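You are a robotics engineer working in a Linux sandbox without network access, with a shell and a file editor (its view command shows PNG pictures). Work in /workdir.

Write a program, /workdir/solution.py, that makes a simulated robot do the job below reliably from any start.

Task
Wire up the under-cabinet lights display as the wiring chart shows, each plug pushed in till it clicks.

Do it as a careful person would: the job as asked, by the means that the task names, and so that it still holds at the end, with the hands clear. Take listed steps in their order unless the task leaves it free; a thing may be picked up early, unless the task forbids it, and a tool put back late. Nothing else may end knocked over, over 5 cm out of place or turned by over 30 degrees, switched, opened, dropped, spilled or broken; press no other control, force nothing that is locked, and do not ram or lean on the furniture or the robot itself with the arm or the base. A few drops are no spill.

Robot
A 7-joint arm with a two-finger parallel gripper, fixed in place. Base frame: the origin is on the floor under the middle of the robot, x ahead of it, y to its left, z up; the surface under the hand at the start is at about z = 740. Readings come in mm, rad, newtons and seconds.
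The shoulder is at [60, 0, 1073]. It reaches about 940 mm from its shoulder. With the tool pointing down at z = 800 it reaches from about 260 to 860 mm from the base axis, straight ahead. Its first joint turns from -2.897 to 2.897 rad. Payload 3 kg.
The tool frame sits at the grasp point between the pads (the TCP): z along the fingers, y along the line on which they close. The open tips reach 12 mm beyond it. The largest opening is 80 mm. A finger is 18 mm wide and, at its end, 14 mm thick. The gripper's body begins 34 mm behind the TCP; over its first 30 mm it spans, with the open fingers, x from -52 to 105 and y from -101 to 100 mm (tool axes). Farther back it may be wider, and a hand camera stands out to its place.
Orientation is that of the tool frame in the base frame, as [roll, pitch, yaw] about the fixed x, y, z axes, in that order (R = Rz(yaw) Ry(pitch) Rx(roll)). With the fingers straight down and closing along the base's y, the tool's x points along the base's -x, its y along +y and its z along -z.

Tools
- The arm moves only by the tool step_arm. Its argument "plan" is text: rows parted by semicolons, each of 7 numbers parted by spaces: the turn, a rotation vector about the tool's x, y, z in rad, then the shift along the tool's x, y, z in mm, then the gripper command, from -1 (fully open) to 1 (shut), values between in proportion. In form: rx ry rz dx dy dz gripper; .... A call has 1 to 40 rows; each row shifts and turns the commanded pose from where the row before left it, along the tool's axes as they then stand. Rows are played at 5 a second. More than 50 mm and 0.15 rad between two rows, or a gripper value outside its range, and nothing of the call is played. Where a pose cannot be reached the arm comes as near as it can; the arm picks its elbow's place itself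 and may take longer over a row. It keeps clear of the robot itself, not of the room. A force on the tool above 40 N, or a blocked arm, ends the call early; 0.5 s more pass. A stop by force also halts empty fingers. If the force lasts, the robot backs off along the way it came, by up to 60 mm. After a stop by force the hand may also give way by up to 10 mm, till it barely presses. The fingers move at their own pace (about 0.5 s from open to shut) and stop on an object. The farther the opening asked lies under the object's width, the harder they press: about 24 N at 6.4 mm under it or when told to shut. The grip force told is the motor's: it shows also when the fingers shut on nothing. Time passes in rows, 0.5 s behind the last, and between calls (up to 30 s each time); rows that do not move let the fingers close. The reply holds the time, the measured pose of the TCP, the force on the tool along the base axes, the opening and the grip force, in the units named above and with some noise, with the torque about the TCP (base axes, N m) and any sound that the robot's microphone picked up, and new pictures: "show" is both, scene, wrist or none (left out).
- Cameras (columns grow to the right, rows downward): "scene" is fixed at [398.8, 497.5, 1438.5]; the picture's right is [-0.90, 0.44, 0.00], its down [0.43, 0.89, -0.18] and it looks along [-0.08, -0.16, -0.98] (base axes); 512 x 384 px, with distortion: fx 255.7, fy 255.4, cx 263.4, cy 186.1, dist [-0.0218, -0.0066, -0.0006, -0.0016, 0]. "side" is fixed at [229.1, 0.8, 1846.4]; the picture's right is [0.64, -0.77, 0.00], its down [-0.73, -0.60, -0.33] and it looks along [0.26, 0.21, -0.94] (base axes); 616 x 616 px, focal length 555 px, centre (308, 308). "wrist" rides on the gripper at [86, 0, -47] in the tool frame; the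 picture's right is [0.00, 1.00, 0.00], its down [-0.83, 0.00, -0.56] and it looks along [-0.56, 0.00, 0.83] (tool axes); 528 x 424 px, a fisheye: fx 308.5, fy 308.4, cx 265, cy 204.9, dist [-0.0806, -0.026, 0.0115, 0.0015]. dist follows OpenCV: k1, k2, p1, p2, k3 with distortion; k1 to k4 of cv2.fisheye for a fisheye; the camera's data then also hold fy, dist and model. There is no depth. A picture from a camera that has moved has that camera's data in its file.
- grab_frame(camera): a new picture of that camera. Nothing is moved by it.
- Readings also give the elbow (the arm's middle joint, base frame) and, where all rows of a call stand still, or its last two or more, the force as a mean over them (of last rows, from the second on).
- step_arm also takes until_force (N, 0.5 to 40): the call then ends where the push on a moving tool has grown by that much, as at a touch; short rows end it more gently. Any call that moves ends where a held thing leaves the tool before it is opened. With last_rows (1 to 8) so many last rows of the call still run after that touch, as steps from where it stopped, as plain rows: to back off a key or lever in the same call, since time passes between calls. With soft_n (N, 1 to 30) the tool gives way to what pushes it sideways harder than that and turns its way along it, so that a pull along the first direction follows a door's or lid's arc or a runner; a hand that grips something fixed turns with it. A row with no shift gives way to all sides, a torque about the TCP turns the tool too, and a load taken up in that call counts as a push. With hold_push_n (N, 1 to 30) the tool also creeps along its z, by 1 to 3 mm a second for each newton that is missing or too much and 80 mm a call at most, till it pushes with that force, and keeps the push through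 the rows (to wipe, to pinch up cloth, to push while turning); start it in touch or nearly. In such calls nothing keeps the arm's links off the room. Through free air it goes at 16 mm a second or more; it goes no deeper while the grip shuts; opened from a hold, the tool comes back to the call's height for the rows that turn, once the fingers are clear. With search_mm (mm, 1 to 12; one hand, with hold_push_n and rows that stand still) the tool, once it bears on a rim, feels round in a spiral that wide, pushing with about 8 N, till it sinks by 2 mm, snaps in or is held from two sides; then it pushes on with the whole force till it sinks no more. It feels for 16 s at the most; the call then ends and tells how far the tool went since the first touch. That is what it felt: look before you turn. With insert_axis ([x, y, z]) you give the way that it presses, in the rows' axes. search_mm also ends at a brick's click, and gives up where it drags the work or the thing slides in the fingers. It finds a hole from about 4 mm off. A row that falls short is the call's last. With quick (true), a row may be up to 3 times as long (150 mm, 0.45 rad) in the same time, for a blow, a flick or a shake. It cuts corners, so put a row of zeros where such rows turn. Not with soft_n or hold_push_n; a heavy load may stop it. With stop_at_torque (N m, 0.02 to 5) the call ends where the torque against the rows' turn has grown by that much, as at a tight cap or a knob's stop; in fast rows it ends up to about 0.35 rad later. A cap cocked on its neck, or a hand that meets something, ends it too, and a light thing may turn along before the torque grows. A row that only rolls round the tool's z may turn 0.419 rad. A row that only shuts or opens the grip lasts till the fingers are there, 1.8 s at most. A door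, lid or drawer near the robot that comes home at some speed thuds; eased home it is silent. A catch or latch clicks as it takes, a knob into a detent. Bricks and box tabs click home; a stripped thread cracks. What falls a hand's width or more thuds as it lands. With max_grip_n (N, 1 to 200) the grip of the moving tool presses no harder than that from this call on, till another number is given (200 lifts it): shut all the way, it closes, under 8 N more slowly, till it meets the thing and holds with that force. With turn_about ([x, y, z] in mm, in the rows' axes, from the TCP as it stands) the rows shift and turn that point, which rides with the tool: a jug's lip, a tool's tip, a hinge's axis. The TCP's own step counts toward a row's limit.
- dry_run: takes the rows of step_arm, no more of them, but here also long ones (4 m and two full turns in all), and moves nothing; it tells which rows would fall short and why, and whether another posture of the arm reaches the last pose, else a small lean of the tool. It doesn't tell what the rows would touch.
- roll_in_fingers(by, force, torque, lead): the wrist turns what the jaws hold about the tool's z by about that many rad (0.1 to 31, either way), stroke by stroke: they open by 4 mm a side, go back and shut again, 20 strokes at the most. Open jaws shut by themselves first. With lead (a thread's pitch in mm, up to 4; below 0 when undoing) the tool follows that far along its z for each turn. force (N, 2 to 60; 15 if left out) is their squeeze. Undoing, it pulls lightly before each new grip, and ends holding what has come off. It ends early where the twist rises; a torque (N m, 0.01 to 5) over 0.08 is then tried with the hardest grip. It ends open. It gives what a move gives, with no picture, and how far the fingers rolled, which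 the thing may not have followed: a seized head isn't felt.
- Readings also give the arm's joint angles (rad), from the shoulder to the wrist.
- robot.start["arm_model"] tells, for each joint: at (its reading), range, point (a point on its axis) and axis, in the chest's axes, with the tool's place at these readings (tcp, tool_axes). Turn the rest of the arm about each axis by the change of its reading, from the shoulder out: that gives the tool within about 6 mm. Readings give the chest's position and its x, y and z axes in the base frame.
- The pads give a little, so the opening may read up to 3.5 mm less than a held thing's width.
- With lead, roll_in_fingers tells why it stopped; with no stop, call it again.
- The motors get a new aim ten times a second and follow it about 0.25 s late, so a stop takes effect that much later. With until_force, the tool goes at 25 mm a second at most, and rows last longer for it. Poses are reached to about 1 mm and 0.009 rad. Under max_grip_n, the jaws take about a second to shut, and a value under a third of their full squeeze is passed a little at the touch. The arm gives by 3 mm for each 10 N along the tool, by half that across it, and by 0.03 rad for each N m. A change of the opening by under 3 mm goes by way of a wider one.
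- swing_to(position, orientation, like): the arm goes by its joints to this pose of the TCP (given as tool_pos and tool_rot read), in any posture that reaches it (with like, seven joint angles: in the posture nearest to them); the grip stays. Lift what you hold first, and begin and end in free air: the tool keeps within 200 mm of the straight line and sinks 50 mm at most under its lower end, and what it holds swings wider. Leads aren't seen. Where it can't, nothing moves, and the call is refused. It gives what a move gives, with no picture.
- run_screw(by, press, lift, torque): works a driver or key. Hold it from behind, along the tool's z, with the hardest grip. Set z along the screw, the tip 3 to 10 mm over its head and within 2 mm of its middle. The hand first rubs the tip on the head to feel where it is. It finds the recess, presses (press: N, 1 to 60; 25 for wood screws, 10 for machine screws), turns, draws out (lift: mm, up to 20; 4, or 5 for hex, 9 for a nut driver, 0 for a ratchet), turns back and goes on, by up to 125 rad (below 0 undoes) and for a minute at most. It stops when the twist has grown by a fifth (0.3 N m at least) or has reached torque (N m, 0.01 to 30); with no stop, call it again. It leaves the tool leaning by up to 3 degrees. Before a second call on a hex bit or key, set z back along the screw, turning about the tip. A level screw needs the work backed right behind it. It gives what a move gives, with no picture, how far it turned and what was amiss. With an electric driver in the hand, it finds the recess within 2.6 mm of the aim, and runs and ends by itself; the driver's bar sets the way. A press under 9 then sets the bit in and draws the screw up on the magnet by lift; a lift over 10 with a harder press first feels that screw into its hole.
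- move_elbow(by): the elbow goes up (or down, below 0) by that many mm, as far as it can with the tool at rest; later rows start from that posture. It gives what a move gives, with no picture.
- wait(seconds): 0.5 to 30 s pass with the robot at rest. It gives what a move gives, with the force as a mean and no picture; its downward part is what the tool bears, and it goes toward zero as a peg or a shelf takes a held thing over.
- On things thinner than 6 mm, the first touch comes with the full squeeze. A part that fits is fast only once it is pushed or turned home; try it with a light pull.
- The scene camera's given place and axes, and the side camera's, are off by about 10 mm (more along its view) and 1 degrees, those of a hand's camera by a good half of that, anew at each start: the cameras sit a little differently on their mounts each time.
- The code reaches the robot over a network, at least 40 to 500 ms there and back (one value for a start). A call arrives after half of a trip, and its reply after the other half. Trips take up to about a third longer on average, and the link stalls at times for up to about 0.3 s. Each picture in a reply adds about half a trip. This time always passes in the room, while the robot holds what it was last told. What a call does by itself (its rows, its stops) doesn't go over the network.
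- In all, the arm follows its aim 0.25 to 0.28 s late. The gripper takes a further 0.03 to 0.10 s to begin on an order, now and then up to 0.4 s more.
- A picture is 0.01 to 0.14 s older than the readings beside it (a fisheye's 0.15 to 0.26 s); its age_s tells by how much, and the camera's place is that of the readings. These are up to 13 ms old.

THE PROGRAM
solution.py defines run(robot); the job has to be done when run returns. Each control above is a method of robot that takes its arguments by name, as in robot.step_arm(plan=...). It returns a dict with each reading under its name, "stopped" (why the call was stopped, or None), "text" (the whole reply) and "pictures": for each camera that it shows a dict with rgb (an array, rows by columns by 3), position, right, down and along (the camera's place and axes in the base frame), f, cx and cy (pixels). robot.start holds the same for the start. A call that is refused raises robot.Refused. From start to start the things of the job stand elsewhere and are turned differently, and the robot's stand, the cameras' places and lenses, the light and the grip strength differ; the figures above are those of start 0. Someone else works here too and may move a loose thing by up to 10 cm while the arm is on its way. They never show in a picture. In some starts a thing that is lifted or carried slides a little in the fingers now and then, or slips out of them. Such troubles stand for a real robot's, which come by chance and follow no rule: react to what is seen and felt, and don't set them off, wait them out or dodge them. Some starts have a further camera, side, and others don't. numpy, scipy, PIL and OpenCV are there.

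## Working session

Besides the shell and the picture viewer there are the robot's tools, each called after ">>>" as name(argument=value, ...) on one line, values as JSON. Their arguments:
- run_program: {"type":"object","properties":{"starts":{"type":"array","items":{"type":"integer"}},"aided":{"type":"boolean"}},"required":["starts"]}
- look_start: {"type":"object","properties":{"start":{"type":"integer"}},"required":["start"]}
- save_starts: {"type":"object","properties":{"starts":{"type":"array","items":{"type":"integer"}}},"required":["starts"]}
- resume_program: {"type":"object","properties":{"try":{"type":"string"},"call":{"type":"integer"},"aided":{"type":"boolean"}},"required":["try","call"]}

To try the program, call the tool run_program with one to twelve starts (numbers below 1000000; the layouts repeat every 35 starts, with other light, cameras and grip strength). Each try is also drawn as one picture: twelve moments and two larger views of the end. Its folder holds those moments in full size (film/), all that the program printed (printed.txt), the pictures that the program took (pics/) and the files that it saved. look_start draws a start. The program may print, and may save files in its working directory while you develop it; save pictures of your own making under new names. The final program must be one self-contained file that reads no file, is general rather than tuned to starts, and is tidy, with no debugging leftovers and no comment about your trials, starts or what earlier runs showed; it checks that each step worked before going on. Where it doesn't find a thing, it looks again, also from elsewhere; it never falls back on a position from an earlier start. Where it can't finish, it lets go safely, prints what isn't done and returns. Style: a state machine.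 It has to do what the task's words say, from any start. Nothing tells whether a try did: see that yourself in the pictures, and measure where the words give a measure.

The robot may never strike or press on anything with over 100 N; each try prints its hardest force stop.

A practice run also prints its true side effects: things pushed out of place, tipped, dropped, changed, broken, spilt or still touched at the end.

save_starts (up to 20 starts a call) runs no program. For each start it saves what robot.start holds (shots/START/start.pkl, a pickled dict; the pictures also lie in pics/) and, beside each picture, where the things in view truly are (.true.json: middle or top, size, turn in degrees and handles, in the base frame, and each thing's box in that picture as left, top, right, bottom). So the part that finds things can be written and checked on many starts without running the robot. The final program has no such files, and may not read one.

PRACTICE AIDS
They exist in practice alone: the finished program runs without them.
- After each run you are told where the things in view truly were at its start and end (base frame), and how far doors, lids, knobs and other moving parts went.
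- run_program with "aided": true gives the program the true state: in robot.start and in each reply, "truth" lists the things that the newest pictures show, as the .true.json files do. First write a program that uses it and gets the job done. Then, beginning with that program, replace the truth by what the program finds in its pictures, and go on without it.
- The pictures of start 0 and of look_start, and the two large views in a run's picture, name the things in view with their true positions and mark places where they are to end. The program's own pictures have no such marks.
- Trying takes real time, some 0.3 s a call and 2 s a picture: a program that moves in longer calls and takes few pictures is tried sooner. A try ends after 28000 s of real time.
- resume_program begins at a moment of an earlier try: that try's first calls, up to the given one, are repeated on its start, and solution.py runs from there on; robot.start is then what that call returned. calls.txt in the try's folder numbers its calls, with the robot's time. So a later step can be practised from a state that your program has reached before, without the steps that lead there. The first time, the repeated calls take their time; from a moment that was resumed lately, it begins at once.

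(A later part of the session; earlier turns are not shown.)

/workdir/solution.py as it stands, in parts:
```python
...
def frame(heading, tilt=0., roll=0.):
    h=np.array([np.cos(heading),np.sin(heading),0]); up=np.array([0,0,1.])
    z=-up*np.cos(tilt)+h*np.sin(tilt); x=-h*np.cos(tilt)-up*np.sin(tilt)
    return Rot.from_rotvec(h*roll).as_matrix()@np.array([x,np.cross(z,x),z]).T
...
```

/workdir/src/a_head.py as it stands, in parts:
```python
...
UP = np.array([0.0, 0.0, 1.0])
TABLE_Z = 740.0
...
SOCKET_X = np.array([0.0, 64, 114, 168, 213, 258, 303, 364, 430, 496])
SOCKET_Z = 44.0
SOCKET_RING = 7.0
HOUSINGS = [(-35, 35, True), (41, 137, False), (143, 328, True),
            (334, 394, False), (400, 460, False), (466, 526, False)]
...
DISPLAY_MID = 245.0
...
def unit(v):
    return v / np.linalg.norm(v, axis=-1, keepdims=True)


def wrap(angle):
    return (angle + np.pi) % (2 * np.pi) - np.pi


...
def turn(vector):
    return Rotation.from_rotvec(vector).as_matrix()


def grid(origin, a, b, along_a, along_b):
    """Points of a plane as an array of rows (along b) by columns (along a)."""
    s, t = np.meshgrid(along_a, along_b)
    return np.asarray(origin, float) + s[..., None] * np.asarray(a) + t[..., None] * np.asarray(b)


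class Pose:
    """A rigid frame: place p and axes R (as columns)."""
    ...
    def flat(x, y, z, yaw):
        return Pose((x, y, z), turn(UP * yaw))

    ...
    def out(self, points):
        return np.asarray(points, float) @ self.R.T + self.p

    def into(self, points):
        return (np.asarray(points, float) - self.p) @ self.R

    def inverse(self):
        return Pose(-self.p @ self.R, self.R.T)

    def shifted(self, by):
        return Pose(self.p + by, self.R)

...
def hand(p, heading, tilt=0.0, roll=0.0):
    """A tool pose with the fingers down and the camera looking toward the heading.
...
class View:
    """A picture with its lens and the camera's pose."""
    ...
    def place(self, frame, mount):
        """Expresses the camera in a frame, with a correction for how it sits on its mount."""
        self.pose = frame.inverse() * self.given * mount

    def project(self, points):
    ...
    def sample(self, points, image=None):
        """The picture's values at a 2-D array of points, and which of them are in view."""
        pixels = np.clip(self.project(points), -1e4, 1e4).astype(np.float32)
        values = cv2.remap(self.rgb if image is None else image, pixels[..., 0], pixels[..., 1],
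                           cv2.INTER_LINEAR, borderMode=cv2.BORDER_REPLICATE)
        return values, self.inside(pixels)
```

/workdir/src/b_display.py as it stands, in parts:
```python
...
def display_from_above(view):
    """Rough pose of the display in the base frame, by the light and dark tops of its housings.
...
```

```bash
cd /workdir; cat >> src/b_display.py <<'E'


def ring_match(gray, cell):
    """Per pixel, how well a light ring (+1) or a dark ring (-1) of a socket's size is centred there."""
    half = int(np.ceil((SOCKET_RING + 2.2) / cell))
    radius = np.hypot(*np.mgrid[-half:half + 1, -half:half + 1]) * cell
    band = (abs(radius - SOCKET_RING) < 2.2).astype(np.float64)
    ring = np.exp(-(radius - SOCKET_RING) ** 2 / 1.5) * band
    ring -= band * ring.sum() / band.sum()
    gray = gray.astype(np.float64)
    spread = cv2.filter2D(gray * gray, -1, band) - cv2.filter2D(gray, -1, band) ** 2 / band.sum()
    return cv2.filter2D(gray, -1, ring / np.linalg.norm(ring)) / np.sqrt(np.maximum(spread, 0) + 9 * band.sum())


def ring_sign(socket):
    return next(1 if dark else -1 for x0, x1, dark in HOUSINGS if x0 < SOCKET_X[socket] < x1)


def socket_point(socket):
    return np.array([SOCKET_X[socket], 0.0, SOCKET_Z])


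def display_from_front(view, rough):
    """Improves a rough pose of the display by its row of socket rings. Returns the match and the pose."""
    cell = 0.5
    xs, zs = np.arange(-60, 560, cell), np.arange(-10, 100, cell)
    rgb, seen = view.sample(rough.out(grid((0, 0, 0), (1, 0, 0), UP, xs, zs)))
    match = ring_match(rgb.mean(-1), cell) * seen
    peaks = {sign: ndimage.gaussian_filter(ndimage.maximum_filter(np.maximum(sign * match, 0) ** 2, 7), 1.5)
             for sign in (1, -1)}
    eye = rough.into(view.pose.p)
    dx, dy, dyaw = np.meshgrid(np.arange(-36, 37, 1.0), np.arange(-45, 46, 1.5),
                               np.radians(np.arange(-7, 7.1, 0.5)))
    best = (-1.0, rough)
    for dz in np.arange(-9, 10, 3.0):
        score = np.zeros(dx.shape)
        for socket, x in enumerate(SOCKET_X - DISPLAY_MID):
            scale = eye[1] / (eye[1] - dy - x * np.sin(dyaw))
            col = (eye[0] + (DISPLAY_MID + dx + x * np.cos(dyaw) - eye[0]) * scale - xs[0]) / cell
            row = (eye[2] + (SOCKET_Z + dz - eye[2]) * scale - zs[0]) / cell
            score += ndimage.map_coordinates(peaks[ring_sign(socket)], [row, col], order=0)
        i = np.unravel_index(score.argmax(), score.shape)
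        if score[i] > best[0]:
            best = (score[i], rough * Pose.flat(DISPLAY_MID + dx[i], dy[i], dz, dyaw[i]) * Pose((-DISPLAY_MID, 0, 0)))
    return best


def spot_socket(view, display, socket, reach):
    """Where a socket's ring shows on the display's face, if within reach of its expected place."""
    sight = display.out(socket_point(socket)) - view.pose.p
    if np.linalg.norm(sight) > 260 or unit(sight) @ display.R[:, 1] < 0.5:
        return None
    cell = 0.25
    span = np.arange(-reach - 10, reach + 10.01, cell)
    points = display.out(grid(socket_point(socket), (1, 0, 0), UP, span, span))
    rgb, seen = view.sample(points)
    match = ring_sign(socket) * ring_match(rgb.mean(-1), cell) * seen
    match *= np.hypot(*np.meshgrid(span, span)) < reach
    if match.max() < 0.6:
        return None
    weight = np.maximum(match - 0.85 * match.max(), 0)
    return np.tensordot(weight, points, 2) / weight.sum()


def fit_display_and_mount(sightings, display):
    """Fits the display's pose and the hand camera's seat on its mount to (view, socket, pixel) sightings.

    Returns both, and the median error in pixels.
    """
    def unpack(x):
        return (Pose.flat(display.p[0] + x[0], display.p[1] + x[1], TABLE_Z + x[2], display.yaw + x[3] / 200),
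                Pose(x[4:7], turn(x[7:10] / 200)))

    def errors(x):
        pose, mount = unpack(x)
        for view in {view for view, _, _ in sightings}:
            view.place(Pose(), mount)
        off = [view.project(pose.out(socket_point(socket))) - pixel for view, socket, pixel in sightings]
        return np.concatenate(off + [x[2:3] / 10, x[4:7] / 15, x[7:10] / 7])

    fit = least_squares(errors, np.zeros(10), loss="soft_l1", f_scale=0.5)
    return (*unpack(fit.x), np.median(abs(fit.fun[:-7])))
E
cat > src/e_arm.py <<'E'


# ---------------------------------------------------------------- the arm

SHOULDER = np.array([60.0, 0.0, 1073.0])
TWIST_MID = 0.785       # middle of the wrist's range: the hand's heading less the arm's bearing
TWIST_RANGE = 2.78


class Trouble(Exception):
    """A step did not work out; the state machine decides what follows."""


class Arm:
    """The robot's controls, with poses expressed in a frame of choice."""

    def __init__(self, robot):
        self.robot = robot
        self.frame = Pose()
        self.mount = Pose()
        self.jaws = -1.0
        self.sounds = []
        self.read(robot.start)
        self.aim = self.pose

    def read(self, reply):
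        self.reply = reply
        measured = Pose(reply["tool_pos"], Rotation.from_euler("xyz", reply["tool_rot"]).as_matrix())
        self.pose = self.frame.inverse() * measured
        self.force = np.asarray(reply.get("mean force", reply["wrist_force"])) @ self.frame.R
        self.width = reply["gripper_width"]
        if reply.get("heard"):
            self.sounds.append(str(reply["heard"]))

    def use_frame(self, frame):
        change = frame.inverse() * self.frame
        self.frame, self.pose, self.aim = frame, change * self.pose, change * self.aim

    def plan(self, poses):
        rows, last = [], self.aim
        for pose in poses:
            step = last.inverse() * pose
            rows.append([*Rotation.from_matrix(step.R).as_rotvec(), *step.p, self.jaws])
            last = pose
        return "; ".join(" ".join(f"{value:.5f}" for value in row) for row in rows)

    def play(self, poses, **options):
        """Goes through the poses, one a row. Returns why the arm stopped early, or None."""
        for first in range(0, len(poses), 40):
            part = poses[first:first + 40]
            self.read(self.robot.step_arm(plan=self.plan(part), **options))
            if self.reply["stopped"]:
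                self.aim = self.pose
                return self.reply["stopped"]
            self.aim = self.pose if "hold_push_n" in options else part[-1]
        return None

    def bearing(self, point):
        d = np.asarray(point) - self.frame.into(SHOULDER)
        return np.arctan2(d[1], d[0])

    def radius(self, point):
        return np.linalg.norm((np.asarray(point) - self.frame.into(SHOULDER))[..., :2], axis=-1)

    def twist(self, point, heading):
        return wrap(heading - self.bearing(point) - TWIST_MID)

    def between(self, start, end, step=35.0, swing=0.13):
        """Poses along a straight line; the hand turns the way round that the wrist's range allows."""
        headings = [np.arctan2(-pose.R[0, 1], pose.R[1, 1]) for pose in (start, end)]
        spin = (self.twist(end.p, headings[1]) - self.twist(start.p, headings[0])
                + wrap(self.bearing(end.p) - self.bearing(start.p)))
        lean = Rotation.from_matrix(start.R.T @ turn(-UP * spin) @ end.R).as_rotvec()
        count = int(max(1, np.ceil(np.linalg.norm(end.p - start.p) / step),
                        np.ceil((abs(spin) + np.linalg.norm(lean)) / swing)))
        return [Pose(start.p + (end.p - start.p) * s, turn(UP * spin * s) @ start.R @ turn(lean * s))
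                for s in np.arange(1, count + 1) / count]

    def route(self, stops, **pace):
        poses = [self.aim]
        for stop in stops:
            poses += self.between(poses[-1], stop, **pace)
        return poses[1:]

    def move(self, *stops, rest=0, **pace):
        poses = self.route(stops, **pace)
        stopped = self.play(poses + poses[-1:] * rest)
        if stopped:
            raise Trouble(stopped)

    def settle(self, pose, within=0.4, tries=3):
        """Corrects the aim until the measured pose is the wanted one."""
        for _ in range(tries):
            error = pose.p - self.pose.p
            if np.linalg.norm(error) < within:
                return
            if np.linalg.norm(error) > 10:
                raise Trouble("the arm falls short of its aim")
            self.move(self.aim.shifted(0.8 * error))

    def open_to(self, width):
        self.jaws = 1 - width / 40
        self.play([self.aim])

    def look(self, camera="wrist"):
        picture = self.robot.grab_frame(camera=camera)["pictures"][camera]
        return View(picture, self.frame, self.mount if camera == "wrist" else None)
E
cat > dev/exp_collect.py <<'E'

def run(robot):
    import pickle,time
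    np.set_printoptions(precision=2,suppress=True,linewidth=160)
    arm=Arm(robot); log={'views':[]}
    def look(tag):
        v=arm.look(); log['views'].append((tag,arm.reply,v.picture)); return v
    F=np.pi/2
    s,D=display_from_above(View(robot.start['pictures']['scene']))
    arm.move(D*hand((245,-40,250),F,-0.15),rest=1)
    s2,D=display_from_above(look('over'))
    sight=[]
    for k,(p,y,ti,ro) in enumerate([((250,-80,135),0,.15,0),((250,-60,130),0,0.1,.4),((150,-70,120),-.6,.1,0),((150,-70,120),.6,.1,0),((250,-60,130),0,0.1,-.4),((370,-70,120),.6,.1,0),((370,-70,120),-.6,.1,0),((430,-50,85),0,0.2,0),((250,-70,70),0,-0.2,0)]):
        arm.move(D*hand(p,F+y,ti,ro),rest=3)
        v=look('cal')
        if k==0:
            s3,D2=display_from_front(v,D); print('front',s,s2,s3,(D.inverse()*D2).out((245,0,0)),np.degrees(D2.yaw-D.yaw)); D=D2
        for j in range(10):
            q=spot_socket(v,D,j,10)
            if q is not None: sight.append((v,j,v.project(q)))
        D,arm.mount,e=fit_display_and_mount(sight,D)
    print(len(sight),e,D.p,np.degrees(D.yaw),arm.mount.p,np.degrees(Rotation.from_matrix(arm.mount.R).as_rotvec()))
    arm.use_frame(D); log['D']=(D.p,D.R); log['mount']=(arm.mount.p,arm.mount.R)
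    arm.move(hand((245,-60,150),F,0),hand((245,30,260),F,0.3),rest=2); look('chart')
    for p in [(-130,130,230),(-130,-80,230),(245,-80,230),(620,-100,230),(620,50,230)]:
        arm.move(hand((arm.aim.p[0],-30,230),F,-.2),hand((p[0],-30,230),F,-.2),hand(p,F,-0.2),rest=2); look('survey'); print(arm.pose.p,arm.reply['joint angles'])
    pickle.dump(log,open('log.pkl','wb'))
E
cat src/a_head.py src/b_display.py src/e_arm.py dev/exp_collect.py > solution.py
```

```text
(no output)
```

>>> run_program(starts=[1,3,5,6,7,13,15,16,27,32,33,34], aided=true)

```text
start 1: the program ran to its end; ended at 63 s after 32 calls; force stops 0; side effects: none; picture: runs/006_start1/film.png
truly, at the start (base frame, mm): black lead middle [180.0, 619.0, 743.0]; black plug middle [268.0, 555.0, 746.0], turned -145.0 degrees; black plug middle [209.0, 514.0, 746.0], turned -145.0 degrees; green lead middle [315.0, 705.0, 743.0]; green plug middle [374.0, 614.0, 746.0], turned -166.0 degrees; green plug middle [305.0, 597.0, 746.0], turned -166.0 degrees; red lead middle [861.0, 123.0, 743.0]; red plug middle [786.0, 202.0, 746.0], turned 24.0 degrees; red plug middle [852.0, 232.0, 746.0], turned 24.0 degrees; yellow lead middle [159.0, 516.0, 743.0]; yellow plug middle [250.0, 448.0, 746.0], turned -153.0 degrees; yellow plug middle [186.0, 415.0, 746.0], turned -153.0 degrees; blue lead middle [728.0, -4.0, 743.0]; blue plug middle [619.0, 7.0, 746.0], turned 65.0 degrees; blue plug middle [650.0, 72.0, 746.0], turned 65.0 degrees
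truly, at the end (base frame, mm): black lead middle [180.0, 619.0, 743.0]; black plug middle [268.0, 555.0, 746.0], turned -145.0 degrees; black plug middle [209.0, 514.0, 746.0], turned -145.0 degrees; green lead middle [315.0, 705.0, 743.0]; green plug middle [374.0, 614.0, 746.0], turned -166.0 degrees; green plug middle [305.0, 597.0, 746.0], turned -166.0 degrees; red lead middle [861.0, 123.0, 743.0]; red plug middle [786.0, 202.0, 746.0], turned 24.0 degrees; red plug middle [852.0, 232.0, 746.0], turned 24.0 degrees; yellow lead middle [159.0, 516.0, 743.0]; yellow plug middle [250.0, 448.0, 746.0], turned -153.0 degrees; yellow plug middle [186.0, 415.0, 746.0], turned -153.0 degrees; blue lead middle [728.0, -4.0, 743.0]; blue plug middle [619.0, 7.0, 746.0], turned 65.0 degrees; blue plug middle [650.0, 72.0, 746.0], turned 65.0 degrees
front 0.91927695 0.9617516 4.709596238515316 [233.  -9.   3.] -1.0000000000000078
45 0.11161932079208725 [355.93 463.62 739.95] -45.051084818072994 [0.24 1.48 6.29] [-0.2  -0.06 -0.03]
[-129.45  129.47  230.35] [0.834, 0.798, 0.454, 1.176, -0.244, 1.419, 0.468]
[-129.83  -77.86  228.35] [0.672, 0.175, 0.599, 2.133, -0.005, 1.044, 0.49]
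[244.93 -79.5  229.75] [0.25, 0.021, 0.284, 2.29, -0.066, 1.028, -0.211]
[ 620.64 -101.58  230.95] [-0.084, 0.529, 0.063, 1.559, -0.192, 1.201, -0.731]
[619.88  42.31 229.95] [0.093, 1.162, 0.058, 0.459, -0.18, 1.677, -0.672]

start 3: the program ran to its end; ended at 51 s after 32 calls; force stops 0; side effects: none; picture: runs/006_start3/film.png
truly, at the start (base frame, mm): black lead middle [90.0, 700.0, 743.0]; black plug middle [190.0, 654.0, 746.0], turned -134.0 degrees; black plug middle [139.0, 603.0, 747.0], turned -134.0 degrees; green lead middle [283.0, 744.0, 743.0]; green plug middle [391.0, 759.0, 746.0], turned -101.0 degrees; green plug middle [377.0, 688.0, 746.0], turned -101.0 degrees; red lead middle [824.0, 154.0, 743.0]; red plug middle [718.0, 178.0, 746.0], turned 58.0 degrees; red plug middle [756.0, 239.0, 746.0], turned 58.0 degrees; yellow lead middle [151.0, 594.0, 743.0]; yellow plug middle [219.0, 509.0, 746.0], turned -160.0 degrees; yellow plug middle [152.0, 485.0, 746.0], turned -160.0 degrees; blue lead middle [583.0, 128.0, 743.0]; blue plug middle [474.0, 129.0, 746.0], turned 70.0 degrees; blue plug middle [498.0, 197.0, 746.0], turned 70.0 degrees
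truly, at the end (base frame, mm): black lead middle [90.0, 700.0, 743.0]; black plug middle [190.0, 654.0, 746.0], turned -134.0 degrees; black plug middle [139.0, 603.0, 747.0], turned -134.0 degrees; green lead middle [283.0, 744.0, 743.0]; green plug middle [391.0, 759.0, 746.0], turned -101.0 degrees; green plug middle [377.0, 688.0, 746.0], turned -101.0 degrees; red lead middle [824.0, 154.0, 743.0]; red plug middle [718.0, 178.0, 746.0], turned 58.0 degrees; red plug middle [756.0, 239.0, 746.0], turned 58.0 degrees; yellow lead middle [151.0, 594.0, 743.0]; yellow plug middle [219.0, 509.0, 746.0], turned -160.0 degrees; yellow plug middle [152.0, 485.0, 746.0], turned -160.0 degrees; blue lead middle [583.0, 128.0, 743.0]; blue plug middle [474.0, 129.0, 746.0], turned 70.0 degrees; blue plug middle [498.0, 197.0, 746.0], turned 70.0 degrees; wiring chart middle [691.0, 518.0, 873.0], turned -45.0 degrees
front 0.9600857 0.9633761 5.559732159639678 [241.   9.  -6.] 1.0000000000000013
49 0.11316348778053964 [250.8  570.66 739.99] -45.008083402166726 [ -0.03  -3.15 -16.79] [ 0.94  0.16 -0.16]
[-128.39  110.82  229.31] [1.246, 1.114, 0.188, 0.552, -0.065, 1.653, 0.56]
[-128.21  -99.19  231.71] [1.21, 0.332, 0.3, 1.881, 0.038, 1.094, 0.698]
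[245.63 -99.78 229.91] [0.768, -0.075, 0.066, 2.405, 0.016, 1.012, 0.04]
[ 622.1  -117.82  230.91] [0.396, 0.209, -0.286, 2.051, -0.075, 1.045, -0.63]
[621.3   32.01 231.51] [0.419, 0.581, -0.204, 1.478, 0.009, 1.262, -0.55]

start 5: the program ran to its end; ended at 52 s after 32 calls; force stops 0; side effects: none; picture: runs/006_start5/film.png
truly, at the start (base frame, mm): black lead middle [255.0, 227.0, 743.0]; black plug middle [339.0, 158.0, 746.0], turned -149.0 degrees; black plug middle [277.0, 121.0, 746.0], turned -149.0 degrees; green lead middle [555.0, 310.0, 743.0]; green plug middle [592.0, 208.0, 746.0], turned -179.0 degrees; green plug middle [520.0, 207.0, 746.0], turned -179.0 degrees; red lead middle [492.0, -556.0, 743.0]; red plug middle [429.0, -467.0, 746.0], turned 16.0 degrees; red plug middle [498.0, -447.0, 746.0], turned 16.0 degrees; yellow lead middle [271.0, 330.0, 744.0]; yellow plug middle [322.0, 234.0, 746.0], turned -172.0 degrees; yellow plug middle [251.0, 222.0, 747.0], turned -171.0 degrees; blue lead middle [361.0, -495.0, 743.0]; blue plug middle [321.0, -394.0, 746.0], turned 2.0 degrees; blue plug middle [392.0, -391.0, 746.0], turned 2.0 degrees; wiring chart middle [645.0, -176.0, 873.0], turned -81.0 degrees
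truly, at the end (base frame, mm): black lead middle [255.0, 227.0, 743.0]; black plug middle [339.0, 158.0, 746.0], turned -149.0 degrees; black plug middle [277.0, 121.0, 746.0], turned -149.0 degrees; green lead middle [555.0, 310.0, 743.0]; green plug middle [592.0, 208.0, 746.0], turned -179.0 degrees; green plug middle [520.0, 207.0, 746.0], turned -179.0 degrees; red lead middle [492.0, -556.0, 743.0]; red plug middle [429.0, -467.0, 746.0], turned 16.0 degrees; red plug middle [498.0, -447.0, 746.0], turned 16.0 degrees; yellow lead middle [271.0, 330.0, 744.0]; yellow plug middle [322.0, 234.0, 746.0], turned -172.0 degrees; yellow plug middle [251.0, 222.0, 747.0], turned -171.0 degrees; blue lead middle [361.0, -495.0, 743.0]; blue plug middle [321.0, -394.0, 746.0], turned 2.0 degrees; blue plug middle [392.0, -391.0, 746.0], turned 2.0 degrees; wiring chart middle [645.0, -176.0, 873.0], turned -81.0 degrees
front 0.96910167 0.95960194 5.443894096887275 [239.   10.5  -6. ] -0.5000000000000071
45 0.1692330914671487 [429.66 175.55 740.37] -90.06341426907082 [ -2.11  -3.97 -14.1 ] [ 0.24  0.55 -0.46]
[-132.2   131.99  231.13] [-1.513, -1.07, 1.646, 1.794, 1.07, 1.597, -0.101]
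[-130.06  -79.61  229.93] [-0.771, -1.115, 1.351, 2.403, 1.096, 1.576, -0.035]
[245.14 -80.49 229.03] [-1.267, -1.023, 1.087, 2.779, 0.773, 1.34, -0.878]
[ 621.86 -100.28  229.03] [-2.777, -0.571, 1.716, 2.182, 0.461, 1.026, -1.333]
[620.29  49.32 230.03] [-2.857, -1.007, 1.744, 1.759, 0.834, 1.372, -1.311]

start 6: the program ran to its end; ended at 51 s after 32 calls; force stops 0; side effects: none; picture: runs/006_start6/film.png
truly, at the start (base frame, mm): black lead middle [219.0, 745.0, 747.0]; black plug middle [284.0, 656.0, 748.0], turned -163.0 degrees; black plug middle [209.0, 635.0, 747.0], turned -163.0 degrees; green lead middle [185.0, 730.0, 743.0]; green plug middle [288.0, 699.0, 746.0], turned -128.0 degrees; green plug middle [248.0, 638.0, 746.0], turned -130.0 degrees; red lead middle [845.0, 83.0, 743.0]; red plug middle [743.0, 122.0, 746.0], turned 50.0 degrees; red plug middle [789.0, 177.0, 746.0], turned 50.0 degrees; yellow lead middle [152.0, 483.0, 743.0]; yellow plug middle [245.0, 427.0, 746.0], turned -140.0 degrees; yellow plug middle [190.0, 381.0, 746.0], turned -140.0 degrees; blue lead middle [674.0, -9.0, 743.0]; blue plug middle [567.0, 13.0, 746.0], turned 59.0 degrees; blue plug middle [604.0, 75.0, 746.0], turned 59.0 degrees
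truly, at the end (base frame, mm): black lead middle [219.0, 745.0, 747.0]; black plug middle [284.0, 656.0, 748.0], turned -163.0 degrees; black plug middle [209.0, 635.0, 747.0], turned -163.0 degrees; green lead middle [185.0, 730.0, 743.0]; green plug middle [288.0, 699.0, 746.0], turned -128.0 degrees; green plug middle [248.0, 638.0, 746.0], turned -130.0 degrees; red lead middle [845.0, 83.0, 743.0]; red plug middle [743.0, 122.0, 746.0], turned 50.0 degrees; red plug middle [789.0, 177.0, 746.0], turned 50.0 degrees; yellow lead middle [152.0, 483.0, 743.0]; yellow plug middle [245.0, 427.0, 746.0], turned -140.0 degrees; yellow plug middle [190.0, 381.0, 746.0], turned -140.0 degrees; blue lead middle [674.0, -9.0, 743.0]; blue plug middle [567.0, 13.0, 746.0], turned 59.0 degrees; blue plug middle [604.0, 75.0, 746.0], turned 59.0 degrees; wiring chart middle [682.0, 504.0, 873.0], turned -57.0 degrees
front 0.95960647 0.9686356 5.039886439852922 [241.  -0.   3.] 3.0000000000000044
46 0.12387067243697913 [286.49 534.61 740.23] -45.037423585815105 [ 1.38 -0.52  2.13] [-0.06 -0.03 -0.06]
[-130.53  130.94  231.07] [1.199, 1.009, 0.101, 0.73, 0.003, 1.58, 0.475]
[-129.41  -81.05  230.27] [1.225, 0.279, 0.188, 1.946, 0.073, 1.082, 0.586]
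[245.93 -81.09 231.57] [0.824, -0.028, -0.096, 2.342, -0.016, 1.025, -0.047]
[619.43 -99.8  231.27] [0.422, 0.344, -0.375, 1.874, -0.009, 1.093, -0.724]
[620.54  47.92 231.07] [0.401, 0.742, -0.283, 1.229, 0.079, 1.358, -0.634]

start 7: the program ran to its end; ended at 54 s after 32 calls; force stops 0; side effects: none; picture: runs/006_start7/film.png
truly, at the start (base frame, mm): black lead middle [313.0, 130.0, 743.0]; black plug middle [391.0, 53.0, 746.0], turned -154.0 degrees; black plug middle [327.0, 21.0, 746.0], turned -153.0 degrees; green lead middle [736.0, 219.0, 743.0]; green plug middle [737.0, 110.0, 746.0], turned 161.0 degrees; green plug middle [669.0, 133.0, 746.0], turned 161.0 degrees; red lead middle [506.0, -660.0, 743.0]; red plug middle [445.0, -570.0, 746.0], turned 15.0 degrees; red plug middle [515.0, -552.0, 746.0], turned 15.0 degrees; yellow lead middle [309.0, 258.0, 743.0]; yellow plug middle [360.0, 161.0, 746.0], turned -172.0 degrees; yellow plug middle [289.0, 150.0, 747.0], turned -171.0 degrees; blue lead middle [399.0, -555.0, 743.0]; blue plug middle [378.0, -453.0, 746.0], turned -1.0 degrees; blue plug middle [450.0, -454.0, 746.0], turned 0.0 degrees
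truly, at the end (base frame, mm): black lead middle [313.0, 130.0, 743.0]; black plug middle [391.0, 53.0, 746.0], turned -154.0 degrees; black plug middle [327.0, 21.0, 746.0], turned -153.0 degrees; green lead middle [736.0, 219.0, 743.0]; green plug middle [737.0, 110.0, 746.0], turned 161.0 degrees; green plug middle [669.0, 133.0, 746.0], turned 161.0 degrees; red lead middle [506.0, -660.0, 743.0]; red plug middle [445.0, -570.0, 746.0], turned 15.0 degrees; red plug middle [515.0, -552.0, 746.0], turned 15.0 degrees; yellow lead middle [309.0, 258.0, 743.0]; yellow plug middle [360.0, 161.0, 746.0], turned -172.0 degrees; yellow plug middle [289.0, 150.0, 747.0], turned -171.0 degrees; blue lead middle [399.0, -555.0, 743.0]; blue plug middle [378.0, -453.0, 746.0], turned -1.0 degrees; blue plug middle [450.0, -454.0, 746.0], turned 0.0 degrees; wiring chart middle [781.0, -210.0, 873.0], turned -79.0 degrees
front 0.9696082 0.96689165 6.726986671815571 [240.    1.5  -3. ] 1.5000000000000084
45 0.1137287644042857 [479.59  76.69 740.54] -89.97791247900253 [-2.06  6.15  0.48] [ 0.34  0.32 -0.21]
[-129.56  130.96  229.56] [0.134, 0.335, 0.225, 1.864, -0.005, 1.138, 0.358]
[-129.04  -79.54  230.06] [0.206, -0.22, 0.304, 2.553, 0.192, 0.983, 0.377]
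[244.86 -79.08 229.66] [-0.239, -0.264, -0.188, 2.604, -0.155, 0.984, -0.318]
[ 620.75 -100.52  230.26] [-0.635, 0.436, -0.412, 1.761, 0.0, 1.082, -1.019]
[619.81  49.98 229.36] [-0.602, 0.75, -0.323, 1.236, 0.07, 1.316, -0.878]

start 13: the program ran to its end; ended at 61 s after 32 calls; force stops 0; side effects: none; picture: runs/006_start13/film.png
truly, at the start (base frame, mm): black lead middle [401.0, 343.0, 744.0]; black plug middle [440.0, 241.0, 746.0], turned -178.0 degrees; black plug middle [368.0, 239.0, 746.0], turned -178.0 degrees; green lead middle [439.0, 353.0, 743.0]; green plug middle [480.0, 252.0, 746.0], turned -177.0 degrees; green plug middle [408.0, 249.0, 746.0], turned -177.0 degrees; red lead middle [551.0, -584.0, 743.0]; red plug middle [464.0, -518.0, 746.0], turned 34.0 degrees; red plug middle [524.0, -478.0, 746.0], turned 34.0 degrees; yellow lead middle [342.0, 158.0, 743.0]; yellow plug middle [394.0, 62.0, 746.0], turned -171.0 degrees; yellow plug middle [322.0, 51.0, 746.0], turned -171.0 degrees; blue lead middle [354.0, -566.0, 743.0]; blue plug middle [293.0, -476.0, 746.0], turned 15.0 degrees; blue plug middle [362.0, -457.0, 746.0], turned 15.0 degrees; wiring chart middle [643.0, -106.0, 873.0], turned -98.0 degrees
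truly, at the end (base frame, mm): black lead middle [401.0, 343.0, 744.0]; black plug middle [440.0, 241.0, 746.0], turned -178.0 degrees; black plug middle [368.0, 239.0, 746.0], turned -178.0 degrees; green lead middle [439.0, 353.0, 743.0]; green plug middle [408.0, 249.0, 746.0], turned -177.0 degrees; red lead middle [551.0, -584.0, 743.0]; red plug middle [464.0, -518.0, 746.0], turned 34.0 degrees; red plug middle [524.0, -478.0, 746.0], turned 34.0 degrees; yellow lead middle [342.0, 158.0, 743.0]; yellow plug middle [394.0, 62.0, 746.0], turned -171.0 degrees; yellow plug middle [322.0, 51.0, 746.0], turned -171.0 degrees; blue lead middle [354.0, -566.0, 743.0]; blue plug middle [293.0, -476.0, 746.0], turned 15.0 degrees; blue plug middle [362.0, -457.0, 746.0], turned 15.0 degrees; wiring chart middle [643.0, -106.0, 873.0], turned -98.0 degrees
front 0.96432096 0.9611246 5.348207036176945 [243.    7.5  -3. ] -2.0000000000000027
46 0.126101175732245 [430.24 126.65 740.27] -90.00022382999508 [ 2.19 -1.14 -2.96] [-0.2   0.2  -0.18]
[-130.15  129.96  229.93] [1.569, 0.703, -1.306, 1.929, 0.75, 1.33, -0.045]
[-130.45  -81.54  229.73] [2.541, 0.756, -1.911, 2.541, 0.831, 1.279, 0.042]
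[243.95 -79.64 230.73] [2.012, 0.667, -2.323, 2.78, 0.428, 1.089, -0.723]
[620.45 -97.44 229.13] [1.384, -0.304, -2.361, 2.028, -0.44, 1.052, -0.742]
[620.55  49.66 228.73] [1.723, -0.6, -2.41, 1.623, -0.553, 1.258, -0.527]

start 15: the program ran to its end; ended at 50 s after 32 calls; force stops 0; side effects: none; picture: runs/006_start15/film.png
truly, at the start (base frame, mm): black lead middle [435.0, 344.0, 743.0]; black plug middle [464.0, 245.0, 746.0], turned 171.0 degrees; black plug middle [388.0, 239.0, 746.0], turned 176.0 degrees; green lead middle [663.0, 515.0, 743.0]; green plug middle [725.0, 426.0, 746.0], turned -165.0 degrees; green plug middle [656.0, 406.0, 746.0], turned -165.0 degrees; red lead middle [666.0, -404.0, 743.0]; red plug middle [615.0, -308.0, 746.0], turned 9.0 degrees; red plug middle [686.0, -297.0, 746.0], turned 9.0 degrees; yellow lead middle [438.0, 414.0, 744.0]; yellow plug middle [427.0, 307.0, 746.0], turned 157.0 degrees; yellow plug middle [380.0, 326.0, 746.0], turned 165.0 degrees; blue lead middle [409.0, -281.0, 743.0]; blue plug middle [397.0, -172.0, 746.0], turned -13.0 degrees; blue plug middle [467.0, -189.0, 746.0], turned -13.0 degrees
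truly, at the end (base frame, mm): black lead middle [435.0, 344.0, 743.0]; black plug middle [464.0, 245.0, 746.0], turned 171.0 degrees; black plug middle [388.0, 239.0, 746.0], turned 176.0 degrees; green lead middle [663.0, 515.0, 743.0]; green plug middle [725.0, 426.0, 746.0], turned -165.0 degrees; green plug middle [656.0, 406.0, 746.0], turned -165.0 degrees; red lead middle [666.0, -404.0, 743.0]; red plug middle [615.0, -308.0, 746.0], turned 9.0 degrees; red plug middle [686.0, -297.0, 746.0], turned 9.0 degrees; yellow lead middle [438.0, 414.0, 744.0]; yellow plug middle [427.0, 307.0, 746.0], turned 157.0 degrees; yellow plug middle [380.0, 326.0, 746.0], turned 165.0 degrees; blue lead middle [409.0, -281.0, 743.0]; blue plug middle [397.0, -172.0, 746.0], turned -13.0 degrees; blue plug middle [467.0, -189.0, 746.0], turned -13.0 degrees
front 0.9581395 0.95737255 5.72237148418627 [235.    4.5   6. ] 0.49999999999999434
48 0.15601076798165536 [530.52 276.48 740.41] -90.04899289639972 [ 8.94 -4.86  0.96] [0.17 0.85 0.34]
[-129.94  131.07  230.59] [0.679, 0.805, -0.185, 1.1, 0.239, 1.424, 0.482]
[-130.56  -79.43  230.19] [0.887, 0.239, -0.126, 2.002, 0.194, 1.054, 0.653]
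[245.94 -79.51 228.99] [0.565, -0.239, -0.492, 2.555, -0.11, 1.0, 0.164]
[ 620.46 -100.19  229.19] [0.15, 0.126, -0.873, 2.22, -0.04, 0.991, -0.702]
[619.63  50.71 230.49] [0.054, 0.531, -0.717, 1.717, 0.243, 1.19, -0.73]

start 16: the program ran to its end; ended at 58 s after 32 calls; force stops 0; side effects: none; picture: runs/006_start16/film.png
truly, at the start (base frame, mm): black lead middle [384.0, 186.0, 743.0]; black plug middle [380.0, 86.0, 746.0], turned 158.0 degrees; black plug middle [313.0, 113.0, 746.0], turned 158.0 degrees; green lead middle [653.0, 253.0, 743.0]; green plug middle [674.0, 146.0, 746.0], turned 172.0 degrees; green plug middle [603.0, 156.0, 746.0], turned 172.0 degrees; red lead middle [513.0, -593.0, 743.0]; red plug middle [488.0, -487.0, 746.0], turned -6.0 degrees; red plug middle [559.0, -494.0, 746.0], turned -6.0 degrees; yellow lead middle [473.0, 322.0, 743.0]; yellow plug middle [448.0, 215.0, 747.0], turned 148.0 degrees; yellow plug middle [387.0, 254.0, 747.0], turned 148.0 degrees; blue lead middle [313.0, -523.0, 743.0]; blue plug middle [299.0, -415.0, 746.0], turned -12.0 degrees; blue plug middle [369.0, -430.0, 746.0], turned -12.0 degrees
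truly, at the end (base frame, mm): black lead middle [384.0, 186.0, 743.0]; black plug middle [380.0, 86.0, 746.0], turned 158.0 degrees; black plug middle [313.0, 113.0, 746.0], turned 158.0 degrees; green lead middle [653.0, 253.0, 743.0]; green plug middle [674.0, 146.0, 746.0], turned 172.0 degrees; green plug middle [603.0, 156.0, 746.0], turned 172.0 degrees; red lead middle [513.0, -593.0, 743.0]; red plug middle [488.0, -487.0, 746.0], turned -6.0 degrees; red plug middle [559.0, -494.0, 746.0], turned -6.0 degrees; yellow lead middle [473.0, 322.0, 743.0]; yellow plug middle [448.0, 215.0, 747.0], turned 148.0 degrees; yellow plug middle [387.0, 254.0, 747.0], turned 148.0 degrees; blue lead middle [313.0, -523.0, 743.0]; blue plug middle [299.0, -415.0, 746.0], turned -12.0 degrees; blue plug middle [369.0, -430.0, 746.0], turned -12.0 degrees; wiring chart middle [723.0, -214.0, 873.0], turned -101.0 degrees
front 0.9478005 0.95631695 3.6292316541049767 [230.  18.  -9.] 4.000000000000005
48 0.10898562557841274 [481.05 126.45 740.2 ] -90.07420622841232 [ -3.14   0.87 -10.34] [-0.2   0.05 -0.07]
[-130.22  131.48  229.7 ] [0.653, 0.398, -0.271, 1.775, 0.194, 1.173, 0.302]
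[-130.04  -80.02  228.5 ] [0.773, -0.129, -0.168, 2.475, 0.11, 0.96, 0.541]
[244.76 -80.73 230.2 ] [0.319, -0.391, -0.637, 2.651, -0.326, 1.031, -0.056]
[619.48 -99.95 231.8 ] [-0.141, 0.429, -0.887, 1.936, 0.188, 1.044, -1.103]
[620.59  49.65 231.  ] [-0.246, 0.714, -0.71, 1.45, 0.307, 1.264, -0.969]

start 27: the program ran to its end; ended at 52 s after 32 calls; force stops 0; side effects: none; picture: runs/006_start27/film.png
truly, at the start (base frame, mm): black lead middle [126.0, 585.0, 743.0]; black plug middle [210.0, 515.0, 746.0], turned -149.0 degrees; black plug middle [148.0, 478.0, 746.0], turned -149.0 degrees; green lead middle [119.0, 787.0, 743.0]; green plug middle [223.0, 753.0, 746.0], turned -127.0 degrees; green plug middle [179.0, 695.0, 746.0], turned -127.0 degrees; red lead middle [627.0, 139.0, 743.0]; red plug middle [513.0, 151.0, 746.0], turned 40.0 degrees; red plug middle [569.0, 196.0, 746.0], turned 40.0 degrees; yellow lead middle [77.0, 667.0, 743.0]; yellow plug middle [155.0, 590.0, 747.0], turned -155.0 degrees; yellow plug middle [90.0, 558.0, 746.0], turned -154.0 degrees; blue lead middle [695.0, 49.0, 743.0]; blue plug middle [586.0, 57.0, 746.0], turned 67.0 degrees; blue plug middle [615.0, 123.0, 746.0], turned 67.0 degrees
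truly, at the end (base frame, mm): black lead middle [126.0, 585.0, 743.0]; black plug middle [210.0, 515.0, 746.0], turned -149.0 degrees; black plug middle [148.0, 478.0, 746.0], turned -149.0 degrees; green lead middle [119.0, 787.0, 743.0]; green plug middle [223.0, 753.0, 746.0], turned -127.0 degrees; green plug middle [179.0, 695.0, 746.0], turned -127.0 degrees; red lead middle [627.0, 139.0, 743.0]; red plug middle [513.0, 151.0, 746.0], turned 40.0 degrees; red plug middle [569.0, 196.0, 746.0], turned 40.0 degrees; yellow lead middle [77.0, 667.0, 743.0]; yellow plug middle [155.0, 590.0, 747.0], turned -155.0 degrees; yellow plug middle [90.0, 558.0, 746.0], turned -154.0 degrees; blue lead middle [695.0, 49.0, 743.0]; blue plug middle [586.0, 57.0, 746.0], turned 67.0 degrees; blue plug middle [615.0, 123.0, 746.0], turned 67.0 degrees; wiring chart middle [603.0, 569.0, 873.0], turned -40.0 degrees
front 0.95130265 0.96132517 7.424377429172285 [236.   3.   0.] -0.5000000000000007
45 0.13071060454808503 [249.78 569.62 740.38] -44.982770657598216 [-7.23  0.37  2.36] [-0.39 -0.05  0.61]
[-129.48  111.62  231.12] [1.347, 1.159, -0.145, 0.459, 0.23, 1.705, 0.504]
[-130.11  -95.85  229.32] [1.58, 0.33, -0.103, 1.868, 0.182, 1.108, 0.6]
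[243.95 -99.21 229.32] [1.19, -0.08, -0.351, 2.403, -0.019, 1.016, 0.072]
[ 618.   -117.99  228.82] [0.817, 0.258, -0.723, 2.063, 0.047, 1.042, -0.714]
[619.81  30.14 229.52] [0.698, 0.639, -0.571, 1.492, 0.225, 1.274, -0.675]

start 32: the program ran to its end; ended at 50 s after 32 calls; force stops 0; side effects: none; picture: runs/006_start32/film.png
truly, at the start (base frame, mm): black lead middle [528.0, 309.0, 744.0]; black plug middle [563.0, 206.0, 746.0], turned -180.0 degrees; black plug middle [492.0, 205.0, 747.0], turned 179.0 degrees; green lead middle [547.0, 328.0, 743.0]; green plug middle [594.0, 228.0, 746.0], turned -172.0 degrees; green plug middle [522.0, 222.0, 746.0], turned -178.0 degrees; red lead middle [359.0, -523.0, 743.0]; red plug middle [325.0, -419.0, 746.0], turned -1.0 degrees; red plug middle [397.0, -420.0, 746.0], turned -1.0 degrees; yellow lead middle [457.0, 268.0, 743.0]; yellow plug middle [430.0, 162.0, 746.0], turned 146.0 degrees; yellow plug middle [370.0, 202.0, 746.0], turned 146.0 degrees; blue lead middle [391.0, -591.0, 744.0]; blue plug middle [355.0, -488.0, 747.0], turned 0.0 degrees; blue plug middle [427.0, -489.0, 746.0], turned 0.0 degrees; wiring chart middle [691.0, -102.0, 873.0], turned -80.0 degrees
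truly, at the end (base frame, mm): black lead middle [528.0, 309.0, 744.0]; black plug middle [563.0, 206.0, 746.0], turned -180.0 degrees; black plug middle [492.0, 205.0, 747.0], turned 179.0 degrees; green lead middle [547.0, 328.0, 743.0]; green plug middle [594.0, 228.0, 746.0], turned -172.0 degrees; green plug middle [522.0, 222.0, 746.0], turned -178.0 degrees; red lead middle [359.0, -523.0, 743.0]; red plug middle [325.0, -419.0, 746.0], turned -1.0 degrees; red plug middle [397.0, -420.0, 746.0], turned -1.0 degrees; yellow lead middle [457.0, 268.0, 743.0]; yellow plug middle [430.0, 162.0, 746.0], turned 146.0 degrees; yellow plug middle [370.0, 202.0, 746.0], turned 146.0 degrees; blue lead middle [391.0, -591.0, 744.0]; blue plug middle [355.0, -488.0, 747.0], turned 0.0 degrees; blue plug middle [427.0, -489.0, 746.0], turned 0.0 degrees
front 0.9282698 0.92753315 4.065818947484385 [241.    7.5   0. ] 4.000000000000005
43 0.1182967353781521 [479.56  76.68 740.03] -90.05049535939611 [2.57 5.46 8.74] [-0.51 -0.21  0.  ]
[-129.43  130.12  230.87] [0.131, 0.333, 0.227, 1.864, -0.003, 1.141, 0.356]
[-130.55  -80.38  229.07] [0.204, -0.216, 0.307, 2.555, 0.197, 0.979, 0.375]
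[244.75 -79.65 228.97] [-0.243, -0.262, -0.187, 2.606, -0.154, 0.984, -0.319]
[619.47 -99.42 229.97] [-0.635, 0.436, -0.41, 1.761, -0.002, 1.084, -1.018]
[618.84  48.38 229.07] [-0.604, 0.745, -0.323, 1.244, 0.068, 1.314, -0.88]

start 33: the program ran to its end; ended at 54 s after 32 calls; force stops 0; side effects: none; picture: runs/006_start33/film.png
truly, at the start (base frame, mm): black lead middle [358.0, 267.0, 743.0]; black plug middle [380.0, 196.0, 746.0], turned -151.0 degrees; black plug middle [317.0, 162.0, 746.0], turned -151.0 degrees; green lead middle [520.0, 245.0, 743.0]; green plug middle [603.0, 177.0, 746.0], turned -146.0 degrees; green plug middle [544.0, 137.0, 746.0], turned -146.0 degrees; red lead middle [478.0, -527.0, 743.0]; red plug middle [444.0, -424.0, 746.0], turned -1.0 degrees; red plug middle [516.0, -425.0, 746.0], turned -1.0 degrees; yellow lead middle [314.0, 350.0, 743.0]; yellow plug middle [333.0, 243.0, 746.0], turned 171.0 degrees; yellow plug middle [262.0, 254.0, 746.0], turned 171.0 degrees; blue lead middle [272.0, -477.0, 743.0]; blue plug middle [250.0, -370.0, 746.0], turned -8.0 degrees; blue plug middle [321.0, -380.0, 746.0], turned -8.0 degrees
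truly, at the end (base frame, mm): black lead middle [358.0, 267.0, 743.0]; black plug middle [380.0, 196.0, 746.0], turned -151.0 degrees; black plug middle [317.0, 162.0, 746.0], turned -151.0 degrees; green lead middle [520.0, 245.0, 743.0]; green plug middle [603.0, 177.0, 746.0], turned -146.0 degrees; green plug middle [544.0, 137.0, 746.0], turned -146.0 degrees; red lead middle [478.0, -527.0, 743.0]; red plug middle [444.0, -424.0, 746.0], turned -1.0 degrees; red plug middle [516.0, -425.0, 746.0], turned -1.0 degrees; yellow lead middle [314.0, 350.0, 743.0]; yellow plug middle [333.0, 243.0, 746.0], turned 171.0 degrees; yellow plug middle [262.0, 254.0, 746.0], turned 171.0 degrees; blue lead middle [272.0, -477.0, 743.0]; blue plug middle [250.0, -370.0, 746.0], turned -8.0 degrees; blue plug middle [321.0, -380.0, 746.0], turned -8.0 degrees; wiring chart middle [661.0, -189.0, 873.0], turned -92.0 degrees
front 0.96874136 0.95981514 5.903000367740408 [243.    7.5   3. ] -1.0000000000000013
44 0.13353846834625926 [429.98 175.72 740.64] -90.03380738307479 [-0.51 -1.68  4.89] [-0.4  -0.23  0.88]
[-130.65  129.74  231.76] [-1.51, -1.025, 1.669, 1.806, 1.033, 1.564, -0.091]
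[-128.73  -80.26  229.76] [-0.754, -1.063, 1.351, 2.412, 1.066, 1.531, -0.019]
[244.87 -78.94 230.66] [-1.237, -0.974, 1.058, 2.777, 0.733, 1.309, -0.843]
[619.08 -98.52 230.96] [-2.768, -0.548, 1.714, 2.183, 0.435, 1.025, -1.312]
[619.39  51.18 230.76] [-2.859, -0.995, 1.752, 1.756, 0.822, 1.368, -1.3]

start 34: the program ran to its end; ended at 55 s after 32 calls; force stops 0; side effects: none; picture: runs/006_start34/film.png
truly, at the start (base frame, mm): black lead middle [383.0, 430.0, 743.0]; black plug middle [411.0, 324.0, 746.0], turned 176.0 degrees; black plug middle [339.0, 329.0, 746.0], turned 176.0 degrees; green lead middle [681.0, 471.0, 743.0]; green plug middle [680.0, 362.0, 746.0], turned 160.0 degrees; green plug middle [612.0, 387.0, 746.0], turned 160.0 degrees; red lead middle [642.0, -383.0, 743.0]; red plug middle [550.0, -324.0, 746.0], turned 38.0 degrees; red plug middle [607.0, -280.0, 746.0], turned 38.0 degrees; yellow lead middle [458.0, 513.0, 744.0]; yellow plug middle [463.0, 404.0, 746.0], turned 163.0 degrees; yellow plug middle [394.0, 424.0, 747.0], turned 162.0 degrees; blue lead middle [295.0, -339.0, 743.0]; blue plug middle [318.0, -232.0, 746.0], turned -32.0 degrees; blue plug middle [379.0, -270.0, 746.0], turned -32.0 degrees
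truly, at the end (base frame, mm): black lead middle [383.0, 430.0, 743.0]; black plug middle [411.0, 324.0, 746.0], turned 176.0 degrees; black plug middle [339.0, 329.0, 746.0], turned 176.0 degrees; green lead middle [681.0, 471.0, 743.0]; green plug middle [680.0, 362.0, 746.0], turned 160.0 degrees; green plug middle [612.0, 387.0, 746.0], turned 160.0 degrees; red lead middle [642.0, -383.0, 743.0]; red plug middle [550.0, -324.0, 746.0], turned 38.0 degrees; red plug middle [607.0, -280.0, 746.0], turned 38.0 degrees; yellow lead middle [458.0, 513.0, 744.0]; yellow plug middle [463.0, 404.0, 746.0], turned 163.0 degrees; yellow plug middle [394.0, 424.0, 747.0], turned 162.0 degrees; blue lead middle [295.0, -339.0, 743.0]; blue plug middle [318.0, -232.0, 746.0], turned -32.0 degrees; blue plug middle [379.0, -270.0, 746.0], turned -32.0 degrees; wiring chart middle [706.0, 32.0, 873.0], turned -87.0 degrees
front 0.9634106 0.94768244 5.585818563741632 [242.    7.5  -3. ] -3.0000000000000044
48 0.08353404766353378 [480.08 275.3  740.09] -90.11396837944227 [ 0.41 -4.66 -6.33] [-0.35  0.36 -0.52]
[-130.36  131.96  231.11] [0.798, 0.634, -0.258, 1.4, 0.269, 1.304, 0.483]
[-130.04  -80.14  228.91] [1.044, 0.143, -0.216, 2.145, 0.209, 1.002, 0.705]
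[244.16 -80.1  228.91] [0.628, -0.433, -0.557, 2.707, -0.232, 1.021, 0.281]
[620.2  -99.85 230.81] [0.361, -0.054, -1.138, 2.347, -0.227, 0.972, -0.627]
[618.3   49.85 231.41] [0.216, 0.445, -0.902, 1.913, 0.248, 1.117, -0.789]
```

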